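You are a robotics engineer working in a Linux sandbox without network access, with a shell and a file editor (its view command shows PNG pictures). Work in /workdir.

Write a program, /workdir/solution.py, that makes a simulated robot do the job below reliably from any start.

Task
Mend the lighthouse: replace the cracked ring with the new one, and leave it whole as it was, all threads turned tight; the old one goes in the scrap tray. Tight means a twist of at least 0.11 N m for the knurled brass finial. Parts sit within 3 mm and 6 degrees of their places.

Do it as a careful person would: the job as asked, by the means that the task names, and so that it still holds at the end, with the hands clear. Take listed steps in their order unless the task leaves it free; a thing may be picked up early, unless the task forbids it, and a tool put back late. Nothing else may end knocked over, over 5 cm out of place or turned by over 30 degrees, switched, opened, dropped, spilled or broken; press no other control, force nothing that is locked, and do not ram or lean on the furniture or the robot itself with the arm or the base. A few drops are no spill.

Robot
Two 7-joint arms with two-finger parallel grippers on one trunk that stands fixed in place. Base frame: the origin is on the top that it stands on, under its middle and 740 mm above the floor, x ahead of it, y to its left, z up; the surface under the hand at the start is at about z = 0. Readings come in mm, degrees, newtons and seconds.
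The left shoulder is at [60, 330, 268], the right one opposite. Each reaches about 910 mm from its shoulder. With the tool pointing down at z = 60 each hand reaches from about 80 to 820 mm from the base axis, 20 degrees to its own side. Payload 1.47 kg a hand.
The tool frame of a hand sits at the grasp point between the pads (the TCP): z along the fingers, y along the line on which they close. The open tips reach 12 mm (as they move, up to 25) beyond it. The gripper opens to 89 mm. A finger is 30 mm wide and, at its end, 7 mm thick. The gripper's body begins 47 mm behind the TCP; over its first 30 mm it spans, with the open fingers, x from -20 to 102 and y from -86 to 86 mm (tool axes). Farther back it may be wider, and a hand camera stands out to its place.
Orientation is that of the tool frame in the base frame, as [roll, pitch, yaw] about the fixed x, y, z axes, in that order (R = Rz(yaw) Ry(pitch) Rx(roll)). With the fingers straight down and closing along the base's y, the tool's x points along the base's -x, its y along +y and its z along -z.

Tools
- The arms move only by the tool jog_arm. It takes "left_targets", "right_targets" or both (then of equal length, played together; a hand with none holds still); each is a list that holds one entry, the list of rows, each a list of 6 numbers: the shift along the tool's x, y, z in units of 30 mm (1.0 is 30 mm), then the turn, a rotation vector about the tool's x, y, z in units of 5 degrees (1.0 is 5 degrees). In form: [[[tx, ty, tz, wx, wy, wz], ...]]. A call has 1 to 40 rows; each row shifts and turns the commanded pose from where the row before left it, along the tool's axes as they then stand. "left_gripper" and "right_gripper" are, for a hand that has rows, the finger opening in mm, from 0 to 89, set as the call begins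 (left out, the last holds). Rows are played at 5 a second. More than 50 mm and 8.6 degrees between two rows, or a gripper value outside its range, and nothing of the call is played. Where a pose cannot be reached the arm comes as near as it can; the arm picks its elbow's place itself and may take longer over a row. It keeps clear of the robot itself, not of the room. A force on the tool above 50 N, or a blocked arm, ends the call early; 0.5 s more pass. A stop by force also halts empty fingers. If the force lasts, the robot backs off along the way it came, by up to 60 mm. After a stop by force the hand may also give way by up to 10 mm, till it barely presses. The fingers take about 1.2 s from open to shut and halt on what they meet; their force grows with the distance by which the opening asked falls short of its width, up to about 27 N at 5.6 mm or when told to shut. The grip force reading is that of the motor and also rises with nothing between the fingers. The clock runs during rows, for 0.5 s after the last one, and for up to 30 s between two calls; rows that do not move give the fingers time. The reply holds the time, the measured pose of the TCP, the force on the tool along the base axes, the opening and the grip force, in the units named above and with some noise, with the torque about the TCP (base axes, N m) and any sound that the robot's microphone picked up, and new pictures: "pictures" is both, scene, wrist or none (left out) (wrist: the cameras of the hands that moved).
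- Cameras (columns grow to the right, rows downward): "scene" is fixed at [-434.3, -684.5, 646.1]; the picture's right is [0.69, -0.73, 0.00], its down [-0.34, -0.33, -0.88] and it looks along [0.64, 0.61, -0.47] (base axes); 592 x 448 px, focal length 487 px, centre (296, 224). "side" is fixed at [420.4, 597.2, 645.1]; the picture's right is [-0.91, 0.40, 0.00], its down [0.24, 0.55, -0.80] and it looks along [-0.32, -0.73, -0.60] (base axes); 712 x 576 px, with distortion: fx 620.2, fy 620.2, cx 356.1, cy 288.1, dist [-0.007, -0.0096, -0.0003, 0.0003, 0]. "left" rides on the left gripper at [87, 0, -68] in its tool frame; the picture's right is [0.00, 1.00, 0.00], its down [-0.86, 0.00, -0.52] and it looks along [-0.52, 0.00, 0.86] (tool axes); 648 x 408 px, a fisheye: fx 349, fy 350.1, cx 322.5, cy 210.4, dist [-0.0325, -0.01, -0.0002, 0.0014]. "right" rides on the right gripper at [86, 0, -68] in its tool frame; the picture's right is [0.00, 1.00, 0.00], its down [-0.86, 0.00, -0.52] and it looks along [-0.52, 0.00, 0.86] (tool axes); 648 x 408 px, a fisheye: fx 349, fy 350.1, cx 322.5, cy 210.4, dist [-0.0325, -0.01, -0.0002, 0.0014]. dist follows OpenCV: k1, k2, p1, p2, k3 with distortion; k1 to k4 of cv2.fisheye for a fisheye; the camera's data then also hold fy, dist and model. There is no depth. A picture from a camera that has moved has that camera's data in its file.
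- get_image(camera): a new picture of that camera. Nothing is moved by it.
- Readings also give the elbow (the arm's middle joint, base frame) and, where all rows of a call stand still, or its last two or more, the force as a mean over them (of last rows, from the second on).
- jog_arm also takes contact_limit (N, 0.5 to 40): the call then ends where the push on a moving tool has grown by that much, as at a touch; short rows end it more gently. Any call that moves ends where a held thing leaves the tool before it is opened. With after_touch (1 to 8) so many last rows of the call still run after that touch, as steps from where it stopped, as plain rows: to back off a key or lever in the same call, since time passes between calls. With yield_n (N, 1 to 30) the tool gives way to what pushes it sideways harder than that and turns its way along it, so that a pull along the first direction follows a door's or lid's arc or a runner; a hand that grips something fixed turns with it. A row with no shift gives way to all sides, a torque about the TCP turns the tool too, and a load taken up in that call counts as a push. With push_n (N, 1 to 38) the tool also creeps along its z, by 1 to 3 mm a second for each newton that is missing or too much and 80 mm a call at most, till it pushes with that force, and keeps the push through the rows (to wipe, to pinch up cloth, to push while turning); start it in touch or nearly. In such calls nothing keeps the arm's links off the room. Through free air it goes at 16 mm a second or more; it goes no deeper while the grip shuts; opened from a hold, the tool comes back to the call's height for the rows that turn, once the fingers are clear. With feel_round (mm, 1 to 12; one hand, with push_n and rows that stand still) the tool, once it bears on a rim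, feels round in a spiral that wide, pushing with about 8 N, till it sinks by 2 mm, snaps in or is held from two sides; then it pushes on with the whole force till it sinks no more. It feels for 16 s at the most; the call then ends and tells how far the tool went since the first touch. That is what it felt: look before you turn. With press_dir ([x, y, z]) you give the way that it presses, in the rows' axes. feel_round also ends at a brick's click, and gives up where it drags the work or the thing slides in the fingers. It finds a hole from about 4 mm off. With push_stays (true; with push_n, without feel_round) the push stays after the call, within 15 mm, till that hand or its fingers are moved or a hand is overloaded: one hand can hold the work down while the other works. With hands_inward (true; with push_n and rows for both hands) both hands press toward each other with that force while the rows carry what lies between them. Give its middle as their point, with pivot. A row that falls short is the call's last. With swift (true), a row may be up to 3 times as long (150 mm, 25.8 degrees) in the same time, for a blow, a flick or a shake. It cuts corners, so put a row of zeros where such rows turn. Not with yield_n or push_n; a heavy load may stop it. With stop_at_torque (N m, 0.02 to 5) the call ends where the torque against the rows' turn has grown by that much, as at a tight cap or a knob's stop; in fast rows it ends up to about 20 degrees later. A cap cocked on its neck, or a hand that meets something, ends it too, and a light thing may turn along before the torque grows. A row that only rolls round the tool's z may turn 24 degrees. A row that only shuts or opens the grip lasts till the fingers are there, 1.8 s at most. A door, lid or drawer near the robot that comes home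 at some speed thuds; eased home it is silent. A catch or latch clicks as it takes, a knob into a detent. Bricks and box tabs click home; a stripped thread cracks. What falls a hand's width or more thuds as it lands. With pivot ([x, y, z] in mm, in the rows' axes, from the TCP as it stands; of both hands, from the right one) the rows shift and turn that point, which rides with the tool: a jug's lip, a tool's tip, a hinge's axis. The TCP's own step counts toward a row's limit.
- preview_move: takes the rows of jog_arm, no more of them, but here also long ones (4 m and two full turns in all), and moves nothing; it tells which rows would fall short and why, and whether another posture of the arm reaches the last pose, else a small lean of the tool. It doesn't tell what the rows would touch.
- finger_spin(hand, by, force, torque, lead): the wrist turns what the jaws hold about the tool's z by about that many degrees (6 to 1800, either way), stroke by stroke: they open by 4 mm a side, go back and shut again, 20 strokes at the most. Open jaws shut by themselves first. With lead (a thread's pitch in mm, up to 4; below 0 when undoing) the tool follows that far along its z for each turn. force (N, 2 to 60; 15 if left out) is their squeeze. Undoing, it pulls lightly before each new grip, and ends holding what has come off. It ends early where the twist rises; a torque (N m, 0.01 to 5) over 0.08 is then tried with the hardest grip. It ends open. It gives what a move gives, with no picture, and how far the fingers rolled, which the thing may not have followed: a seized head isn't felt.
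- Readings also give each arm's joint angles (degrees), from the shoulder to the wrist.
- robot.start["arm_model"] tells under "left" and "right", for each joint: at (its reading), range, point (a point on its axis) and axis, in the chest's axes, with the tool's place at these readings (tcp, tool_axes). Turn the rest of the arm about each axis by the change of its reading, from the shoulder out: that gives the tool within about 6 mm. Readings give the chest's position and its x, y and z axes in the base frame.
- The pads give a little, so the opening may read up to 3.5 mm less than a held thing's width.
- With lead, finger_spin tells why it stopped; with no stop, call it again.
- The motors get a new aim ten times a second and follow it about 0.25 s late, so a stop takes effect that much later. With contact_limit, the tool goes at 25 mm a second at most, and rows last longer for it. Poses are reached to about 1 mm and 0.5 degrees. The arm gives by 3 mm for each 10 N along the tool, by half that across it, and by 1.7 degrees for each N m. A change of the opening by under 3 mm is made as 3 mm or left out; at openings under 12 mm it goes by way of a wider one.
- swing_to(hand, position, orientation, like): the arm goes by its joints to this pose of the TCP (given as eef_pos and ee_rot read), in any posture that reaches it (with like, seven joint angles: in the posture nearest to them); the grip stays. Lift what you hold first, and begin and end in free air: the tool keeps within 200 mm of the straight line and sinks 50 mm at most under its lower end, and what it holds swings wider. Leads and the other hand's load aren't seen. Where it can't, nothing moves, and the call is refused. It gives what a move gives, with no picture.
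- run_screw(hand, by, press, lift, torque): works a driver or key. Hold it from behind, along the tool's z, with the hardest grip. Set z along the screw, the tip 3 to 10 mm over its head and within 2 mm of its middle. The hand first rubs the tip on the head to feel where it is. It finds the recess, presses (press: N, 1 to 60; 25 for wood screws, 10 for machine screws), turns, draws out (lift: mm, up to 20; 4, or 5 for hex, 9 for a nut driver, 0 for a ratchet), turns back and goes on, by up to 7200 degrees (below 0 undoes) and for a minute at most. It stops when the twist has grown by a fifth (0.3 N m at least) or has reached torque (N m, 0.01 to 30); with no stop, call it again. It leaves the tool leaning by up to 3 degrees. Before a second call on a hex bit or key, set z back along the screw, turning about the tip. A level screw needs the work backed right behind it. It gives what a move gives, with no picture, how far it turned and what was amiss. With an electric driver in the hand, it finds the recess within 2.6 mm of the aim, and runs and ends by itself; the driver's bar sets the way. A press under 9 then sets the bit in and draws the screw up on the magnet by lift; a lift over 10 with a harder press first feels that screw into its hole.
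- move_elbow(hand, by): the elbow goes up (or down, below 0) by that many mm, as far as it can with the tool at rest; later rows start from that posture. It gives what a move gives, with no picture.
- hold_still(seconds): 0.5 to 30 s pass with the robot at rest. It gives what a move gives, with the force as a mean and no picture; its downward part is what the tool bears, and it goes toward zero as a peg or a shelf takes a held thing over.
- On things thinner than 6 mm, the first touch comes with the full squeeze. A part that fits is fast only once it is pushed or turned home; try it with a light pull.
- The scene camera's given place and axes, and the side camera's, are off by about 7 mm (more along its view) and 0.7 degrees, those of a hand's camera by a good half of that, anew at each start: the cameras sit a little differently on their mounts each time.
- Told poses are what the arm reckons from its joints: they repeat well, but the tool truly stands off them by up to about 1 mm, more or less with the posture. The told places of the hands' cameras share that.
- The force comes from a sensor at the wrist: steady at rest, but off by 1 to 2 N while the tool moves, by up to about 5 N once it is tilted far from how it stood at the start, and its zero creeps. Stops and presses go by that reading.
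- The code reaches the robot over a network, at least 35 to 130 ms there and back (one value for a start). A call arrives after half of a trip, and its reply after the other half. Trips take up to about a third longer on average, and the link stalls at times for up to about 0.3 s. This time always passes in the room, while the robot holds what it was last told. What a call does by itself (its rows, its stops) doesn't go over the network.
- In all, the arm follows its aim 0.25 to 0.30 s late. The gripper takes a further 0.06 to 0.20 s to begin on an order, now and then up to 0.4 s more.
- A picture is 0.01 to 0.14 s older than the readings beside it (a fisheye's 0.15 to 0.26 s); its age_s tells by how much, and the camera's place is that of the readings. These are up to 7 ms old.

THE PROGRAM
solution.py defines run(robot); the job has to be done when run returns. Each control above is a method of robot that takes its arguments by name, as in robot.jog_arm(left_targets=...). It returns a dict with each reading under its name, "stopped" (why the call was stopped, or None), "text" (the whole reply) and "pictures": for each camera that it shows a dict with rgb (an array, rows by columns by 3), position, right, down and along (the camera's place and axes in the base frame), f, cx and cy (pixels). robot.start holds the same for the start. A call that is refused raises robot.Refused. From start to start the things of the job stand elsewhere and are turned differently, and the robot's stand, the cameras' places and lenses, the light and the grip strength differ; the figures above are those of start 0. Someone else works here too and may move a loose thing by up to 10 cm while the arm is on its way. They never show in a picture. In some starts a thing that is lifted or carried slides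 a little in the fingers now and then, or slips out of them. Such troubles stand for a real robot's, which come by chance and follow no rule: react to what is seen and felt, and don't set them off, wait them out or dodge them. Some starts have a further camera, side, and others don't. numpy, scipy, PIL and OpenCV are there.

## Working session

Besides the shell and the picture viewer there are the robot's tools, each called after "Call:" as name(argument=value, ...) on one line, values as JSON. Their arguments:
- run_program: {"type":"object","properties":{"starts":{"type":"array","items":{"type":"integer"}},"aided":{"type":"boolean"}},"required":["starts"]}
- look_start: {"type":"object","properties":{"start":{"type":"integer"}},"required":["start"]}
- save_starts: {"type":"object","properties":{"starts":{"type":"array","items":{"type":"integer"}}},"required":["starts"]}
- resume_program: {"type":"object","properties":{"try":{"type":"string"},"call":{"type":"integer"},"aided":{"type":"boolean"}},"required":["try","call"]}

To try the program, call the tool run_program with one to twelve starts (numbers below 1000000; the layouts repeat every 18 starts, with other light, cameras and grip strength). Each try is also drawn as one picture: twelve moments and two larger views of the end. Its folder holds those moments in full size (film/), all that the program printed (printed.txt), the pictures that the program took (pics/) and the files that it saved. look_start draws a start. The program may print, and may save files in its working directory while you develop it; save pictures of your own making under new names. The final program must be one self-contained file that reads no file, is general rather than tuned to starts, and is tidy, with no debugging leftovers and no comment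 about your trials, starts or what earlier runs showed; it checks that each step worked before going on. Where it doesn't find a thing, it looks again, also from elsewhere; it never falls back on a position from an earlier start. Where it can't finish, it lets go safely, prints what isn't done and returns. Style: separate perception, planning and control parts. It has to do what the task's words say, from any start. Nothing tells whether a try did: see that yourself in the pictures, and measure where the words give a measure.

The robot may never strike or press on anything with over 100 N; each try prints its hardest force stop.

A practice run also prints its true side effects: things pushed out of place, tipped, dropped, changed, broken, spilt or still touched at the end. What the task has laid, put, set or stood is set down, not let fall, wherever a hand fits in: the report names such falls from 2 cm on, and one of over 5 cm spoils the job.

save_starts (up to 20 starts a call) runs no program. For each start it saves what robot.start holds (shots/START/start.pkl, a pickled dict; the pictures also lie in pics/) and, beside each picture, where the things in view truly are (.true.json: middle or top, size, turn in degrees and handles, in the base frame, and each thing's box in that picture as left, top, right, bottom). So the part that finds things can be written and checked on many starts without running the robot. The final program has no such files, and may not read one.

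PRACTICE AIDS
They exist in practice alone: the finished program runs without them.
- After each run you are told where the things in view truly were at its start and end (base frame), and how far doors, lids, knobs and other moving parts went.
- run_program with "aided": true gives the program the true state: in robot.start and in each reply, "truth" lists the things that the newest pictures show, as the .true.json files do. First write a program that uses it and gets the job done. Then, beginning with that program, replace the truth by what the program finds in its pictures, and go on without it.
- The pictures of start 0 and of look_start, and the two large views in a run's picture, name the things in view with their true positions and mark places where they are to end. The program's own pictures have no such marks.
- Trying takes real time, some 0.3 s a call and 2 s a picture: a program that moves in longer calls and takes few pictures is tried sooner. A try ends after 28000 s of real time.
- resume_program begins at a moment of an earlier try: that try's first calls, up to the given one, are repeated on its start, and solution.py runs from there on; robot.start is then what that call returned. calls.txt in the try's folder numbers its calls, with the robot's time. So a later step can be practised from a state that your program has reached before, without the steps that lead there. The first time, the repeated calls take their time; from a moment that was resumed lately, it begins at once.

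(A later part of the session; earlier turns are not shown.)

```bash
cd /workdir && cat build.sh && wc -l src/*.py && cat src/a_head.py src/b_models.py
```

```text
#!/bin/bash
cd /workdir
python3 - "$@" <<'P'
import glob,sys
s='\n\n\n'.join(open(f).read().strip('\n') for f in sorted(glob.glob('src/[a-z]_*.py')))+'\n'
for extra in sys.argv[1:]: s+=open(f'dev/{extra}.py').read()
open('solution.py','w').write(s)
compile(s,'solution.py','exec')
print(len(s.split('\n')),'lines')
P
   62 src/a_head.py
  202 src/b_models.py
  463 src/c_see.py
  441 src/d_plan.py
  187 src/e_arm.py
  520 src/f_job.py
 1875 total
"""Mend the lighthouse: swap the cracked ring for the new one and screw the finial tight.

The file has four parts: the models of the things, perception, planning and control.
Lengths are in mm and angles in degrees, in the base frame unless a name says otherwise.
"""
import heapq
from contextlib import contextmanager
from dataclasses import dataclass, replace

import cv2
import numpy as np
from scipy.optimize import least_squares
from scipy.spatial.transform import Rotation

UP = np.array([0.0, 0.0, 1.0])


class Trouble(Exception):
    """A step did not work out."""


def wrap(angle, period=360.0):
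    return (angle + period / 2) % period - period / 2


def heading(angle):
    """Level unit vector (or vectors) at this azimuth."""
    a = np.radians(angle)
    return np.stack([np.cos(a), np.sin(a), np.zeros_like(a)], -1)


def azimuth(v):
    return np.degrees(np.arctan2(v[..., 1], v[..., 0]))


def unit(v):
    return v / np.maximum(np.linalg.norm(v, axis=-1, keepdims=True), 1e-9)


def at(xy, z):
    return np.array([xy[0], xy[1], z], float)


def gap(a, b):
    """Level distance between two places."""
    return float(np.hypot(a[0] - b[0], a[1] - b[1]))


def circle(radius, z=0.0, n=48):
    return radius * heading(np.arange(n) * 360.0 / n) + z * UP


def turned(angle):
    return Rotation.from_euler('z', angle, degrees=True).as_matrix()


def frame_along(axis):
    """A rotation whose z is this axis."""
    side = unit(np.cross([0.0, 1.0, 0.0] if abs(axis[1]) < 0.9 else [1.0, 0.0, 0.0], axis))
    return np.column_stack([side, np.cross(axis, side), axis])


# ======================================================================================
# Models of the things
# ======================================================================================

@dataclass(frozen=True)
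class Shape:
    """A round thing as the camera sees it; profiles are (radius, height) pairs."""
    colour: str
    profile: tuple            # outline of the coloured body
    marks: tuple = ()         # circles that show on its top
    framed: bool = False      # pale trim lies round the colour, so its edges are told by hue
    flats: tuple = (0, 0)     # half lengths of the straight sides of an oblong thing
    bare: float = 0.0         # radius within which the colour is missing

    @property
    def radius(self):
        return max(r for r, _ in self.profile) + min(self.flats)

    @property
    def height(self):
        return max(z for _, z in self.profile)

    def body(self):
        points = np.vstack([circle(r, z, 90) for r, z in self.profile])
        return points + np.sign(points) * at(self.flats, 0)

    def resting(self, place, lean, yaw):
        """Origin and axes of the thing when it rests at this place, leaning toward yaw."""
        frame = Rotation.from_euler('yz', [lean, yaw], degrees=True).as_matrix()
        if not lean:
            return place, frame
        return place - at(self.height / 2 * frame[:, 2], (self.body() @ frame[2]).min()), frame


@dataclass(frozen=True)
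class Kind:
    """A part of the lighthouse and the way in which it is held."""
    shape: Shape
    seat: float               # height of its underside in the finished lighthouse
    width: float              # finger opening when it is held
    grip: tuple               # middle of its underside in the tool frame: x, z
    tilt: float = 0.0         # lean of the hand while the part is upright
    period: float = 360.0     # turn after which it looks the same
    spare: float = 16.0       # how much wider than it the fingers open to take it
    shallow: tuple = ()       # tilts of the hand for grips that get it out of a tight spot
    rests: tuple = (0, 90)    # leans at which it may come to lie after a fall
    squeeze: float = 0.0      # opening asked to carry it; shutting on a pointed top would shoot it out


SEA = Shape('blue', ((69.9, 9.8),), bare=56)
TRAY = Shape('grey', ((8, 25),), framed=True, flats=(57, 47))
RING = Kind(Shape('red', ((27.5, 0), (23.5, 30)), ((23.5, 30), (3.5, 30))),
            seat=52, width=52.5, grip=(-7.5, 29.9), tilt=-30, period=90, spare=20,
            shallow=(0, -20, 20), rests=(0, 97.6, 180))
GALLERY = Kind(Shape('dark', ((26, 0), (28.8, 2.3), (28.6, 20)), ((3.5, 7.4),)),
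               seat=82, width=57.5, grip=(0, 24.4))
LANTERN = Kind(Shape('yellow', ((17.3, 4.8), (16.8, 28)), ((16.8, 28), (3.5, 28)), framed=True),
               seat=89, width=34.9, grip=(0, 39.4))
ROOF = Kind(Shape('green', ((23.9, 0), (23.9, 9), (6, 20)), ((23.9, 9), (3.5, 20))),
            seat=117, width=47.7, grip=(0, 24.7), rests=(0, 90, 148, 180), squeeze=44.5)
FINIAL = Kind(Shape('yellow', ((11.2, 4.1), (11.2, 14.1), (0.3, 22)), ((11.2, 14.1),)),
              seat=137, width=22.9, grip=(0, 27.5), rests=(0, 90, 144), squeeze=20.2)

ROCK_STEPS = ((75, 12), (57, 26))           # radius and height of its rim and of its island
ROD_TOP = 146.0
THREAD_PITCH, THREAD_START = 1.0, 143.0     # the finial's underside lies there before it is screwed on
TIGHT = 0.11                  # N m
TRAY_FLOOR = 4.0
WINDOW_HEIGHTS = np.arange(12.0, 18.5)
TILTS = (-60.0, 25.0)         # between these the hand's body stays off the table


def hand_frame(az, tilt):
    """Tool axes with the fingers down and the camera toward az; tilt leans the wrist that way."""
    return Rotation.from_euler('yxz', [-tilt, 180, az], degrees=True).as_matrix()


@dataclass(frozen=True)
class Stance:
    """A pose of the tool. az is not wrapped: less the arm's bearing, it is the wrist's roll."""
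    point: np.ndarray
    az: float
    tilt: float = 0.0

    @property
    def frame(self):
        return hand_frame(self.az, self.tilt)

    @property
    def wrist(self):
        return self.point - 200 * self.frame[:, 2]

    def shifted(self, by):
        return replace(self, point=self.point + by)

    def at_height(self, z):
        return replace(self, point=at(self.point, z))


@dataclass(frozen=True)
class Hold:
    """How a part lies in the fingers."""
    kind: Kind
    offset: np.ndarray        # middle of its underside, in the tool frame
    tilt: float               # of the hand, at which the part is upright
    lean: float = 0.0         # of a fallen part where it is taken or set down, toward the camera's side

    @staticmethod
    def usual(kind):
        return Hold(kind, np.array([kind.grip[0], 0, kind.grip[1]]), kind.tilt)

    @staticmethod
    def shallow(kind, tilt):
        """With the finger tips high enough to pass over the rim of the rock."""
        tips = ROCK_STEPS[0][1] + 2 + 15 * abs(np.sin(np.radians(tilt)))
        return Hold(kind, tip_reach(kind.width) * UP - tips * hand_frame(0, tilt)[2], tilt)

    @staticmethod
    def sideways(kind, lean, tilt):
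        """Of a fallen part, by its widest belt; None where the pads do not get down to that."""
        origin, frame = kind.shape.resting(np.zeros(3), lean, 0)
        belt = origin + frame[:, 2] * np.mean([z for r, z in kind.shape.profile if r > 0.8 * kind.shape.radius])
        hand, aside = hand_frame(0, tilt), -4 * np.sign(lean)
        depth = min((belt[2] - 2 - 15 * abs(hand[2, 0]) - aside * hand[2, 0]) / -hand[2, 2], 10)
        offset = (origin - belt) @ hand + [aside, 0, tip_reach(kind.width) - depth]
        return Hold(kind, offset, tilt - lean, lean) if depth >= 4 else None

    def righted(self):
        """The hold for setting a fallen part down on its next rest toward upright, and the lean that is left over."""
        due = np.sign(self.lean) * (self.kind.rests[1] if abs(self.lean) > self.kind.rests[1] else 0)
        lean = np.clip(self.tilt + due, *TILTS) - self.tilt
        return replace(self, lean=lean), abs(lean - due)

    def clears_rod(self):
        """Whether the rod's tip misses the palm while the part is on its seat."""
        x, _, z = self.offset + (ROD_TOP - self.kind.seat) * hand_frame(0, self.tilt)[2]
        return z > -46 or x > 32

    def pose(self, origin, frame):
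        """Origin and axes of the part, given those of the tool."""
        return origin + frame @ self.offset, frame @ hand_frame(0, self.tilt).T

    def stance(self, place, az):
        """The stance in which the part rests at this place."""
        origin = self.kind.shape.resting(place, self.lean, az)[0] if self.lean else place
        return Stance(origin - hand_frame(az, self.tilt + self.lean) @ self.offset, az, self.tilt + self.lean)

    def taken(self, place, origin, frame):
        """The hold that comes about when a tool at this pose shuts on a part at this place."""
        return self.righted()[0] if self.lean else replace(self, offset=(place - origin) @ frame * [1, 0, 1])


def tip_reach(opening):
    """How far the finger tips stand out beyond the TCP."""
    return 12.7 + 55 * (np.sqrt(1 - ((opening / 2 - 8.9) / 55) ** 2) - 0.7643)


def finger_pieces(opening):
    """Corners of the fingers and their links in the tool frame, as convex pieces."""
    tip = tip_reach(opening)
    pad = ((15, 0, tip), (15, 8, tip), (15, 0, tip - 42), (15, 11, tip - 42))
    shank = ((9, 8, tip - 8), (11, 20, tip - 38), (11, 0, -47), (11, 22, -47))
    link = ((13, 0, tip - 42), (13, 24, tip - 42), (13, 0, -47), (13, 44, -47))
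    return [np.array([[sx * x, side * (opening / 2 + out), z] for x, out, z in piece for sx in (-1, 1)])
            for piece in (pad, shank, link) for side in (-1, 1)]


def box_points(xs, ys, zs, spacing=22.0):
    lines = [np.linspace(low, high, int(np.ceil((high - low) / spacing)) + 1) for low, high in (xs, ys, zs)]
    return np.stack(np.meshgrid(*lines), -1).reshape(-1, 3)


def hand_points(opening):
    """Points that span the fingers, the gripper, its camera and the wrist, in the tool frame."""
    return np.vstack(finger_pieces(opening)
                     + [box_points((-20, 20), (-86, 86), (-47, -47)), box_points((40, 104), (-32, 32), (-77, -50))]
                     + [circle(42 if z > -90 else 50, z, 12) for z in range(-76, -260, -25)])


@dataclass(frozen=True)
class Block:
    """Something that the hand keeps clear of: an upright cylinder or a rounded box."""
    place: np.ndarray         # middle of its underside
    radius: float
    height: float
    flats: tuple = (0, 0)
    yaw: float = 0.0

    def level_distance(self, points):
        q = (points - self.place) @ turned(self.yaw) if self.yaw else points - self.place
        return np.linalg.norm(np.maximum(abs(q[..., :2]) - self.flats, 0), axis=-1) - self.radius

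    def distance(self, points):
        level = self.level_distance(points)
        upright = abs(points[..., 2] - self.place[2] - self.height / 2) - self.height / 2
        return np.hypot(np.maximum(level, 0), np.maximum(upright, 0)) + np.minimum(np.maximum(level, upright), 0)


SHOULDERS = {'left': at((60, 330), 0), 'right': at((60, -330), 0)}
ROBOT_BLOCKS = [Block(at((0, 0), 0), 45, 80), Block(at((-18, 0), 80), 4, 20, (92, 24))] \
    + [Block(at((-9 - 18 * k, 0), 100 + 75 * k), 20, 75) for k in range(4)] \
    + [Block(shoulder, 62, 330) for shoulder in SHOULDERS.values()]
```

```bash
cd /workdir && cat src/c_see.py
```

```text
# ======================================================================================
# Perception
# ======================================================================================

class Camera:
    """A hand's camera: its lens, and its place on the tool as corrected by calibration."""

    def __init__(self, picture, origin, frame):
        self.focal = np.array([picture['f'], picture.get('fy', picture['f'])])
        self.centre = np.array([picture['cx'], picture['cy']])
        self.dist = np.array(picture.get('dist', np.zeros(4)))
        self.told_place = (np.array(picture['position']) - origin) @ frame
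        self.told_axes = np.array([picture[k] for k in ('right', 'down', 'along')]) @ frame
        self.correct(np.zeros(8))
        self.calibrated = False
        self.tint = None      # of the table, in this camera's pictures

    def correct(self, error):
        """Shift along and turn about the camera's axes, then the whole tool's lean off its readings."""
        self.place = self.told_place + error[:3] @ self.told_axes
        self.axes = Rotation.from_rotvec(error[3:6], degrees=True).as_matrix() @ self.told_axes
        self.lean = Rotation.from_rotvec([*error[6:8], 0], degrees=True).as_matrix()

    def project(self, points):
        """Pixels of points that are given in the tool frame."""
        q = (points - self.place) @ self.axes.T
        off = np.maximum(np.linalg.norm(q[..., :2], axis=-1, keepdims=True), 1e-9)
        angle = np.minimum(np.arctan2(off, q[..., 2:]), 1.45)
        bent = angle * np.polyval(np.r_[self.dist[3::-1], 1], angle ** 2)
        return self.centre + self.focal * q[..., :2] * bent / off


def ramp(x, low, high):
    return np.clip((x - low) / (high - low), 0, 1)


def sample(image, uv):
    """Values of an image at pixel places of any shape; zero outside it."""
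    flat = np.nan_to_num(uv, nan=-9).astype(np.float32).reshape(-1, uv.shape[-2], 2)
    values = cv2.remap(image, flat, None, cv2.INTER_LINEAR)
    return values.reshape(uv.shape[:-1] + image.shape[2:])


class View:
    """A picture taken from a known pose of the tool. Colours are relative to the table's."""

    def __init__(self, rgb, camera, origin, frame, opening):
        self.rgb, self.camera, self.origin, self.told_frame = rgb, camera, origin, frame
        self.clear = self._past_fingers(opening)
        self.white = self._table_colour()
        self._masks = {}

    @property
    def frame(self):
        return self.camera.lean @ self.told_frame

    @property
    def position(self):
        return self.origin + self.frame @ self.camera.place

    def project(self, points):
        return self.camera.project((points - self.origin) @ self.frame)

    def hide(self, shape, origin, frame):
        """Leave out the part of the picture that this thing covers."""
        hull = cv2.convexHull(np.int32(self.project(origin + shape.body() @ frame.T)))
        cv2.fillConvexPoly(self.clear, hull, 0)
        cv2.polylines(self.clear, [hull], True, 0, 7)

    def _past_fingers(self, opening):
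        """One where the picture shows the room, zero on the fingers and the lens's rim."""
        rows, columns = np.indices(self.rgb.shape[:2])
        cx, cy = self.camera.centre
        clear = np.float32(np.hypot(columns - cx, rows - cy) < 0.98 * self.camera.focal[0])
        for piece in finger_pieces(opening):
            cv2.fillConvexPoly(clear, cv2.convexHull(np.int32(self.camera.project(piece))), 0)
        return clear

    def _table_colour(self):
        """The commonest colour in the table's plane, in front of the robot and under a hand at work."""
        x, y = np.meshgrid(np.arange(-40, 620, 8.0), np.arange(-620, 620, 8.0))
        points = np.stack([x, y, 0 * x], -1)
        likely = np.exp(-((x - 210) / 170) ** 2 - (y / 260) ** 2) \
            + ramp(self.origin[2], 260, 200) * np.exp(-((x - self.origin[0]) ** 2 + (y - self.origin[1]) ** 2) / 120 ** 2)
        uv = self.project(points)
        seen = sample(self.clear, uv) > 0.99
        if seen.sum() < 50:
            return np.float32(np.median(self.rgb.reshape(-1, 3), 0))
        colours = np.log(np.maximum(sample(self.rgb, uv)[seen], 1.0))
        level = colours.mean(1)
        tint = colours - level[:, None]
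        weight = (likely * unit(self.position - points)[..., 2] ** 2)[seen] * (level > np.log(80))
        if self.camera.tint is not None:
            weight *= np.exp(-((tint - self.camera.tint) ** 2).sum(1) / 0.05 ** 2)
        traits = np.column_stack([level / 0.15, tint / 0.025])
        seeds = traits[np.argsort(-weight)[:len(traits) // 2][::max(1, len(traits) // 60)]]
        for _ in range(3):
            votes = weight * np.exp(-0.5 * ((seeds[:, None] - traits) ** 2).sum(-1)) + 1e-30
            seeds = votes @ traits / votes.sum(1, keepdims=True)
        best = votes[np.argmax(votes.sum(1))]
        if self.camera.tint is None:
            self.camera.tint = best @ tint / best.sum()
        return np.float32(np.exp(best @ colours / best.sum()))

    def colours(self, blur=0.6):
        return cv2.GaussianBlur(self.rgb / self.white, (0, 0), blur)

    def edges_of(self, shape):
        """The image in which this shape's edges are sharpest."""
        colours = self.colours()
        return colours - colours.mean(2, keepdims=True) if shape.framed else colours

    def mask(self, colour):
        """How much each pixel looks like this colour, from 0 to 1."""
        if colour not in self._masks:
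            r, g, b = cv2.split(np.log(self.colours(0.8) + 0.04))
            warm, cool, level = r - g, b - g, (r + g + b) / 3
            rule = {
                'red': lambda: ramp(warm, 0.17, 0.37) * ramp(cool / np.maximum(warm, 0.1), -0.9, -0.5),
                'yellow': lambda: ramp(-cool, 0.17, 0.37) * ramp(warm + cool, 0.15, -0.05)
                * ramp(warm, -0.2, -0.1),
                'green': lambda: ramp(-warm, 0.12, 0.26) * ramp(cool, 0.22, 0.1),
                'blue': lambda: ramp(cool - warm, 0.28, 0.5) * ramp(cool, 0.08, 0.18),
                'dark': lambda: ramp(level, -0.5, -0.9) * ramp(np.hypot(warm, cool - 0.1), 0.36, 0.26),
                'grey': lambda: ramp(level, 0.0, -0.18) * ramp(cool - warm, 0.08, 0.18)
                * ramp(cool - warm, 0.6, 0.45) * ramp(cool, 0.02, 0.07),
            }[colour]
            self._masks[colour] = (rule() * self.clear).astype(np.float32)
        return self._masks[colour]

    def table(self):
        """One on the bare table: smooth patches that have its colour."""
        if 'table' not in self._masks:
            log = np.log(self.colours(1.5) + 0.04)
            level = log.mean(2)
            tint = np.linalg.norm(log - level[..., None], axis=2)
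            steep = np.hypot(cv2.Sobel(log, -1, 1, 0), cv2.Sobel(log, -1, 0, 1)).max(2) / 8
            plain = (steep < 0.014) & (tint < 0.08) & (abs(level) < 0.45) & (self.clear > 0)
            plain = cv2.morphologyEx(np.uint8(plain), cv2.MORPH_OPEN, np.ones((5, 5), np.uint8))
            count, patch = cv2.connectedComponents(plain, connectivity=4)
            size = np.bincount(patch.ravel(), minlength=count)
            typical = np.bincount(patch.ravel(), ((tint < 0.03) & (abs(level) < 0.2)).ravel(), count)
            good = (size > 2500) & (typical > 0.3 * size)
            good[0] = False
            self._masks['table'] = cv2.dilate(np.float32(good[patch]), np.ones((3, 3), np.uint8))
        return self._masks['table']


@dataclass
class Trace:
    """Points of a thing's outline in its own frame, and where a picture shows them."""
    view: View
    points: np.ndarray
    normals: np.ndarray       # outward, in the picture
    found: np.ndarray = None

    def offsets(self, origin, frame):
        uv = self.view.project(origin + self.points @ frame.T)
        return np.sum((uv - self.found) * self.normals, 1)


def closed_curve(view, points, origin, frame):
    uv = view.project(origin + points @ frame.T)
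    normals = unit(np.roll(uv, -1, 0) - np.roll(uv, 1, 0))[:, ::-1] * [1, -1]
    return points, normals * np.sign(np.sum((uv - uv.mean(0)) * normals))


def silhouette(view, body, origin, frame, count=72):
    """Evenly spaced points on the silhouette of a convex body, given by its corner points."""
    rays = origin + body @ frame.T - view.position
    rays = rays @ frame_along(unit(rays.mean(0)))
    flat = rays[:, :2] / rays[:, 2:]
    hull = cv2.convexHull(np.float32(flat * 1000), returnPoints=False).ravel()
    hull = np.r_[hull, hull[0]]
    along = np.r_[0, np.cumsum(np.linalg.norm(np.diff(flat[hull], axis=0), axis=1))]
    steps = np.linspace(0, along[-1], count, endpoint=False)
    points = np.column_stack([np.interp(steps, along, body[hull, k]) for k in range(3)])
    return closed_curve(view, points, origin, frame)


def outline(view, shape, origin, frame, marks=False):
    """The silhouette of a round thing, and with marks the circles on its top, where in view."""
    curves = [silhouette(view, shape.body(), origin, frame)]
    if marks and unit(view.position - origin - shape.height * frame[:, 2]) @ frame[:, 2] > 0.5:
        curves += [closed_curve(view, circle(r, z, 24 if r < 5 else 36), origin, frame)
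                   for r, z in shape.marks]
    points, normals = (np.vstack(part) for part in zip(*curves))
    uv = view.project(origin + points @ frame.T)
    seen = sample(view.clear, uv[:, None] + normals[:, None] * [[-3], [3]]).min(1) > 0.99
    return Trace(view, points[seen], normals[seen])


def snap(trace, image, origin, frame, reach):
    """Find the strongest edge across each point: a fall in a mask, any step in colours."""
    if not len(trace.points):
        return replace(trace, found=np.zeros((0, 2)))
    uv = trace.view.project(origin + trace.points @ frame.T)
    steps = np.arange(-reach - 1.25, reach + 1.26, 0.25)
    line = sample(image, uv[:, None] + trace.normals[:, None] * steps[:, None])
    fall = line[:, :-8] - line[:, 8:]
    fall, least = (fall, 0.15) if image.ndim == 2 else (np.linalg.norm(fall, axis=2), 0.04)
    peak, rows = np.argmax(fall, 1), np.arange(len(uv))
    good = (peak > 0) & (peak < fall.shape[1] - 1) & (fall[rows, peak] > least)
    near = np.clip(fall - 0.8 * fall[rows, peak][:, None], 0, None) * (
        abs(np.arange(fall.shape[1]) - peak[:, None]) <= 5) + 1e-9
    shift = near @ steps[4:-4] / near.sum(1)
    return Trace(trace.view, trace.points[good], trace.normals[good],
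                 (uv + trace.normals * shift[:, None])[good])


def contrast(trace, colour, origins, frame, depth):
    """For each origin: how well the colour lies inside the outline and not outside it."""
    if len(trace.points) < 12:
        return np.zeros(len(origins))
    mask = cv2.GaussianBlur(trace.view.mask(colour), (0, 0), depth / 2.5)
    uv = trace.view.project(origins[:, None] + trace.points @ frame.T)
    step = sample(mask, uv - depth * trace.normals) - sample(mask, uv + depth * trace.normals)
    return np.clip(step, -0.2, 1).sum(1) / max(len(trace.points), 40)


def refine(views, shape, pose_of, guess, slack, marks=True):
    """Fit the numbers from which pose_of makes (origin, frame) to the outline in the views.

    slack tells how far each number may well lie from the guess.
    """
    x = np.array(guess, float)
    for reach, fine in ((5, False), (2.5, True), (1.5, True)):
        pose = pose_of(x)
        traces = [snap(outline(v, shape, *pose, marks=fine and marks),
                       v.edges_of(shape) if fine else v.mask(shape.colour), *pose, reach) for v in views]

        def misfit(y):
            pose = pose_of(y)
            return np.concatenate([t.offsets(*pose) for t in traces] + [(y - guess) / slack])

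        x = least_squares(misfit, x, loss='cauchy', f_scale=0.7 if fine else 1.5, max_nfev=25).x
    return x


def agreement(view, shape, origin, frame):
    """How well a thing at this pose explains the picture, from 0 to 1."""
    trace = outline(view, shape, origin, frame)
    return float(contrast(trace, shape.colour, origin[None], frame, 3.0)[0])


def cover(view, shape, place):
    """The share of an upright thing's picture that has its colour."""
    inside = np.zeros(view.clear.shape, np.float32)
    cv2.fillConvexPoly(inside, cv2.convexHull(np.int32(view.project(place + shape.body()))), 1)
    return float(np.sum(inside * view.mask(shape.colour)) / max(np.sum(inside * view.clear), 200))


def square(reach, step):
    line = np.arange(-reach, reach + step / 2, step)
    x, y = np.meshgrid(line, line)
    return np.column_stack([x.ravel(), y.ravel(), 0 * x.ravel()])


@dataclass(frozen=True)
class Sighting:
    place: np.ndarray         # middle of the underside; under the middle of a fallen part
    score: float
    yaw: float = 0.0          # of an oblong thing, or that toward which a fallen part leans
    lean: float = 0.0


def fit_resting(views, shape, near, reach=16.0, lean=0.0, yaws=None):
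    """Find a thing that rests at a known height and lean, within reach of where it is expected."""
    if yaws is None:
        yaws = range(0, 180, 8) if any(shape.flats) else range(0, 360, 15) if lean % 180 else [0]
    shifts = square(reach, max(2.0, reach / 12))
    coarse = []
    for yaw in yaws:
        origin, frame = shape.resting(near, lean, yaw)
        score = sum(contrast(outline(view, shape, origin, frame), shape.colour, origin + shifts, frame, 4.0)
                    for view in views)
        coarse.append((score.max(), *(near + shifts[np.argmax(score)])[:2], yaw))

    def pose_of(x):
        return shape.resting(at(x, near[2]), lean, x[2])

    x = refine(views, shape, pose_of, max(coarse)[1:], np.array([10, 10, 10 if len(yaws) > 1 else 0.01]))
    return Sighting(at(x, near[2]), np.mean([agreement(view, shape, *pose_of(x)) for view in views]), x[2], lean)


def fit_any_rest(views, shape, near, reach, rests):
    """Find a thing and the one of these leans at which it rests; in doubt it is upright."""
    return max((fit_resting(views, shape, near, reach, lean) for lean in rests),
               key=lambda seen: seen.score - 0.04 * bool(seen.lean))


def fit_on_rod(view, shape, foot, lowest):
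    """Find how high a part sits on the rod."""
    level = np.eye(3)
    origins = np.array([at(foot, z) for z in np.arange(lowest - 4, ROD_TOP + 2, 1.0)])
    score = [contrast(outline(view, shape, origin, level), shape.colour, origin[None], level, 3.0)[0]
             for origin in origins]
    place = refine([view], shape, lambda x: (x, level), origins[np.argmax(score)], np.array([0.1, 0.1, 5]))
    return Sighting(place, agreement(view, shape, place, level))


PLAN_STEP = 4.0
PLAN = np.stack(np.meshgrid(np.arange(-100, 760, PLAN_STEP), np.arange(-800, 800, PLAN_STEP), 0.0,
                            indexing='ij'), -1)[:, :, 0]


def from_above(view, image, z=0.0):
    """An image of this view, laid out as a plan of the level z."""
    return sample(image, view.project(PLAN + z * UP))


def band_mean(plan, inner, outer):
    """Mean of a plan between two radii round each of its points."""
    n = int(outer / PLAN_STEP)
    radius = PLAN_STEP * np.hypot(*np.mgrid[-n:n + 1, -n:n + 1])
    band = np.float32((radius >= inner) & (radius <= outer))
    return cv2.filter2D(plan, -1, band / band.sum(), borderType=cv2.BORDER_CONSTANT)


def search(view, shape, rests, count=3):
    """Likely places of a thing on the table: its colour and outline, with bare table round it."""
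    r = shape.radius
    colour = from_above(view, view.mask(shape.colour), shape.height / 2)
    inside = band_mean(colour, shape.bare, max(0.7 * r, 1.2 * shape.bare))
    alone = 1 - band_mean(colour, r + 22, r + 40)
    on_table = ramp(band_mean(from_above(view, view.table()), r + 15, r + 70), 0.1, 0.4)
    promise = inside * alone * on_table
    sightings = []
    while len(sightings) < count and promise.max() > 0.15:
        cell = np.unravel_index(np.argmax(promise), promise.shape)
        seen = fit_any_rest([view], shape, PLAN[cell], max(12, r / 2), rests)
        sightings.append(replace(seen, score=seen.score * on_table[cell]))
        promise[np.linalg.norm(PLAN - PLAN[cell], axis=2) < r + 20] = 0
    return sightings


def window_votes(view, place):
    """For each whole degree of a quarter turn: how well a ring's windows fit there."""
    angle, z = np.meshgrid(np.arange(360.0), WINDOW_HEIGHTS)
    radius = np.interp(z, *np.transpose(RING.shape.profile)[::-1]) + 0.7
    points = place + heading(angle) * radius[..., None] + z[..., None] * UP
    uv = view.project(points)
    facing = np.sum(unit(heading(angle) + 0.13 * UP) * unit(view.position - points), -1)
    weight = (ramp(facing, 0.25, 0.5) * (sample(view.clear, uv) > 0.99)).mean(0)
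    colours = np.log(sample(view.colours(), uv) + 0.04)
    red, level = (colours[..., 0] - colours[..., 1]).mean(0), colours.mean(2).min(0)

    def mean(values, first, last):
        return np.mean([np.roll(values, -k) for k in range(first, last + 1)], 0)

    inside = mean(red, -9, 9)
    gain = np.minimum(mean(red, -17, -11), mean(red, 11, 17)) - inside
    glazed = 0.25 + 0.75 * ramp(mean(level, -4, 4), -0.5, -1.1)
    return (np.clip(gain, 0, None) * glazed * mean(weight, -12, 12)).reshape(4, 90).sum(0)


def window_yaw(votes):
    """The yaw that the votes favour, or None where they are too weak."""
    peak = int(np.argmax(votes))
    if votes[peak] < 0.04:
        return None
    off = wrap(np.arange(90) - peak, 90)
    weight = np.clip(votes - 0.5 * votes[peak], 0, None) * (abs(off) < 12)
    return float(peak + weight @ off / weight.sum())


class TableMap:
    """Where bare table has been seen."""

    def __init__(self):
        self.bare = np.zeros(PLAN.shape[:2], np.float32)

    def add(self, view):
        steep = unit(view.position - PLAN)[..., 2] > 0.6
        self.bare = np.maximum(self.bare, from_above(view, view.table()) * steep)

    def room(self, known):
        """A plan of the distance to the nearest large unknown area; known lists (place, radius)."""
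        unknown = self.bare < 0.5
        for place, radius in known:
            unknown &= np.linalg.norm(PLAN[..., :2] - place[:2], axis=2) > radius
        unknown = cv2.morphologyEx(np.uint8(unknown), cv2.MORPH_OPEN, np.ones((7, 7), np.uint8))
        return cv2.distanceTransform(1 - unknown, cv2.DIST_L2, 3) * PLAN_STEP


def read_plan(plan, points):
    cells = np.int32(np.round((points[..., :2] - PLAN[0, 0, :2]) / PLAN_STEP))
    cells = np.clip(cells, 0, np.array(plan.shape) - 1)
    return plan[cells[..., 0], cells[..., 1]]


def retrace(view, shape, place):
    """The edges that a picture shows close to the silhouette of an upright thing."""
    return snap(outline(view, shape, place, np.eye(3)), view.edges_of(shape), place, np.eye(3), 2)


def calibrate(views, near, stack):
    """Correct a camera's mount from its views of the lighthouse; returns the rod's foot.

    stack lists the parts on the rod that help, being nearer to the camera than the rock.
    """
    camera, level = views[0].camera, np.eye(3)
    things = [(SEA, 0)] + [(kind.shape, kind.seat) for kind in stack]
    traces = []
    for view in views:
        foot = fit_resting([view], SEA, near, reach=30).place
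        for shape, z in things:
            start = fit_resting([view], shape, at(foot, z), reach=10).place
            place = refine([view], shape, lambda x: (x, level), start, np.array([10, 10, 10.0]))
            if agreement(view, shape, place, level) > 0.3:
                traces.append((retrace(view, shape, place), z))
    if sum(z == 0 for _, z in traces) < 3:
        raise Trouble('the rock shows in too few pictures to calibrate the camera')
    x = expected = np.r_[np.zeros(8), near[:2]]
    slack = np.array([2.2, 2.2, 5, 0.3, 0.3, 0.3, 0.1, 0.1, 50, 50])

    def misfit(y):
        camera.correct(y[:8])
        offsets = np.concatenate([trace.offsets(at(y[8:], z), level) for trace, z in traces])
        return np.r_[offsets / (1 + (offsets / 0.6) ** 2) ** 0.25, (y - expected) / slack]

    for _ in range(3):
        x = least_squares(misfit, x).x
        scatter = np.median(abs(misfit(x)))
        traces = [(retrace(view, shape, at(x[8:], z)), z) for view in views for shape, z in things]
    if scatter > 0.55:
        camera.correct(np.zeros(8))
        raise Trouble('the pictures of the rock disagree')
    camera.calibrated = True
    return at(x[8:], 0)


def fit_held(view, last):
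    """The hold that a picture of the held part shows, and the agreement there."""
    shape = last.kind.shape
    sight = unit((last.offset - shape.height / 2 * UP - view.camera.place) * [1, 0, 1])
    ways = np.array([np.cross([0, 1, 0], sight), [0, 1, 0], sight])

    def hold_of(x):
        return replace(last, offset=last.offset + x[:3] @ ways, tilt=last.tilt + x[3])

    def pose_of(x):
        return hold_of(x).pose(view.origin, view.frame)

    shifts = square(12, 1.0)[:, [0, 2, 1]]
    coarse = []
    for lean in (0, -8, 8, -16, 16):
        origin, frame = pose_of(np.array([0, 0, 0, lean]))
        score = contrast(outline(view, shape, origin, frame), shape.colour,
                         origin + shifts @ ways @ view.frame.T, frame, 4.0)
        score -= 0.004 * (abs(shifts[:, 0]) + abs(lean)) + 10 / shape.radius ** 2 * abs(shifts[:, 2]) \
            + 0.3 * ramp((shifts @ ways)[:, 2], -1.5, -6)
        coarse.append((score.max(), *shifts[np.argmax(score)], lean))
    x = refine([view], shape, pose_of, max(coarse)[1:], np.array([3, 1, (shape.radius / 22) ** 3, 3]))
    return hold_of(x), agreement(view, shape, *pose_of(x))


def shows_something(view, place, radius):
    """Whether any of the job's things shows on the table round this place."""
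    points = np.stack([place + circle(r, 8) for r in np.arange(5, radius, 5)])
    uv = view.project(points)
    coloured = sum(view.mask(colour) for colour in ('red', 'yellow', 'green', 'blue', 'grey', 'dark'))
    return np.mean(sample(coloured * view.clear, uv) > 0.7) > 0.03
```

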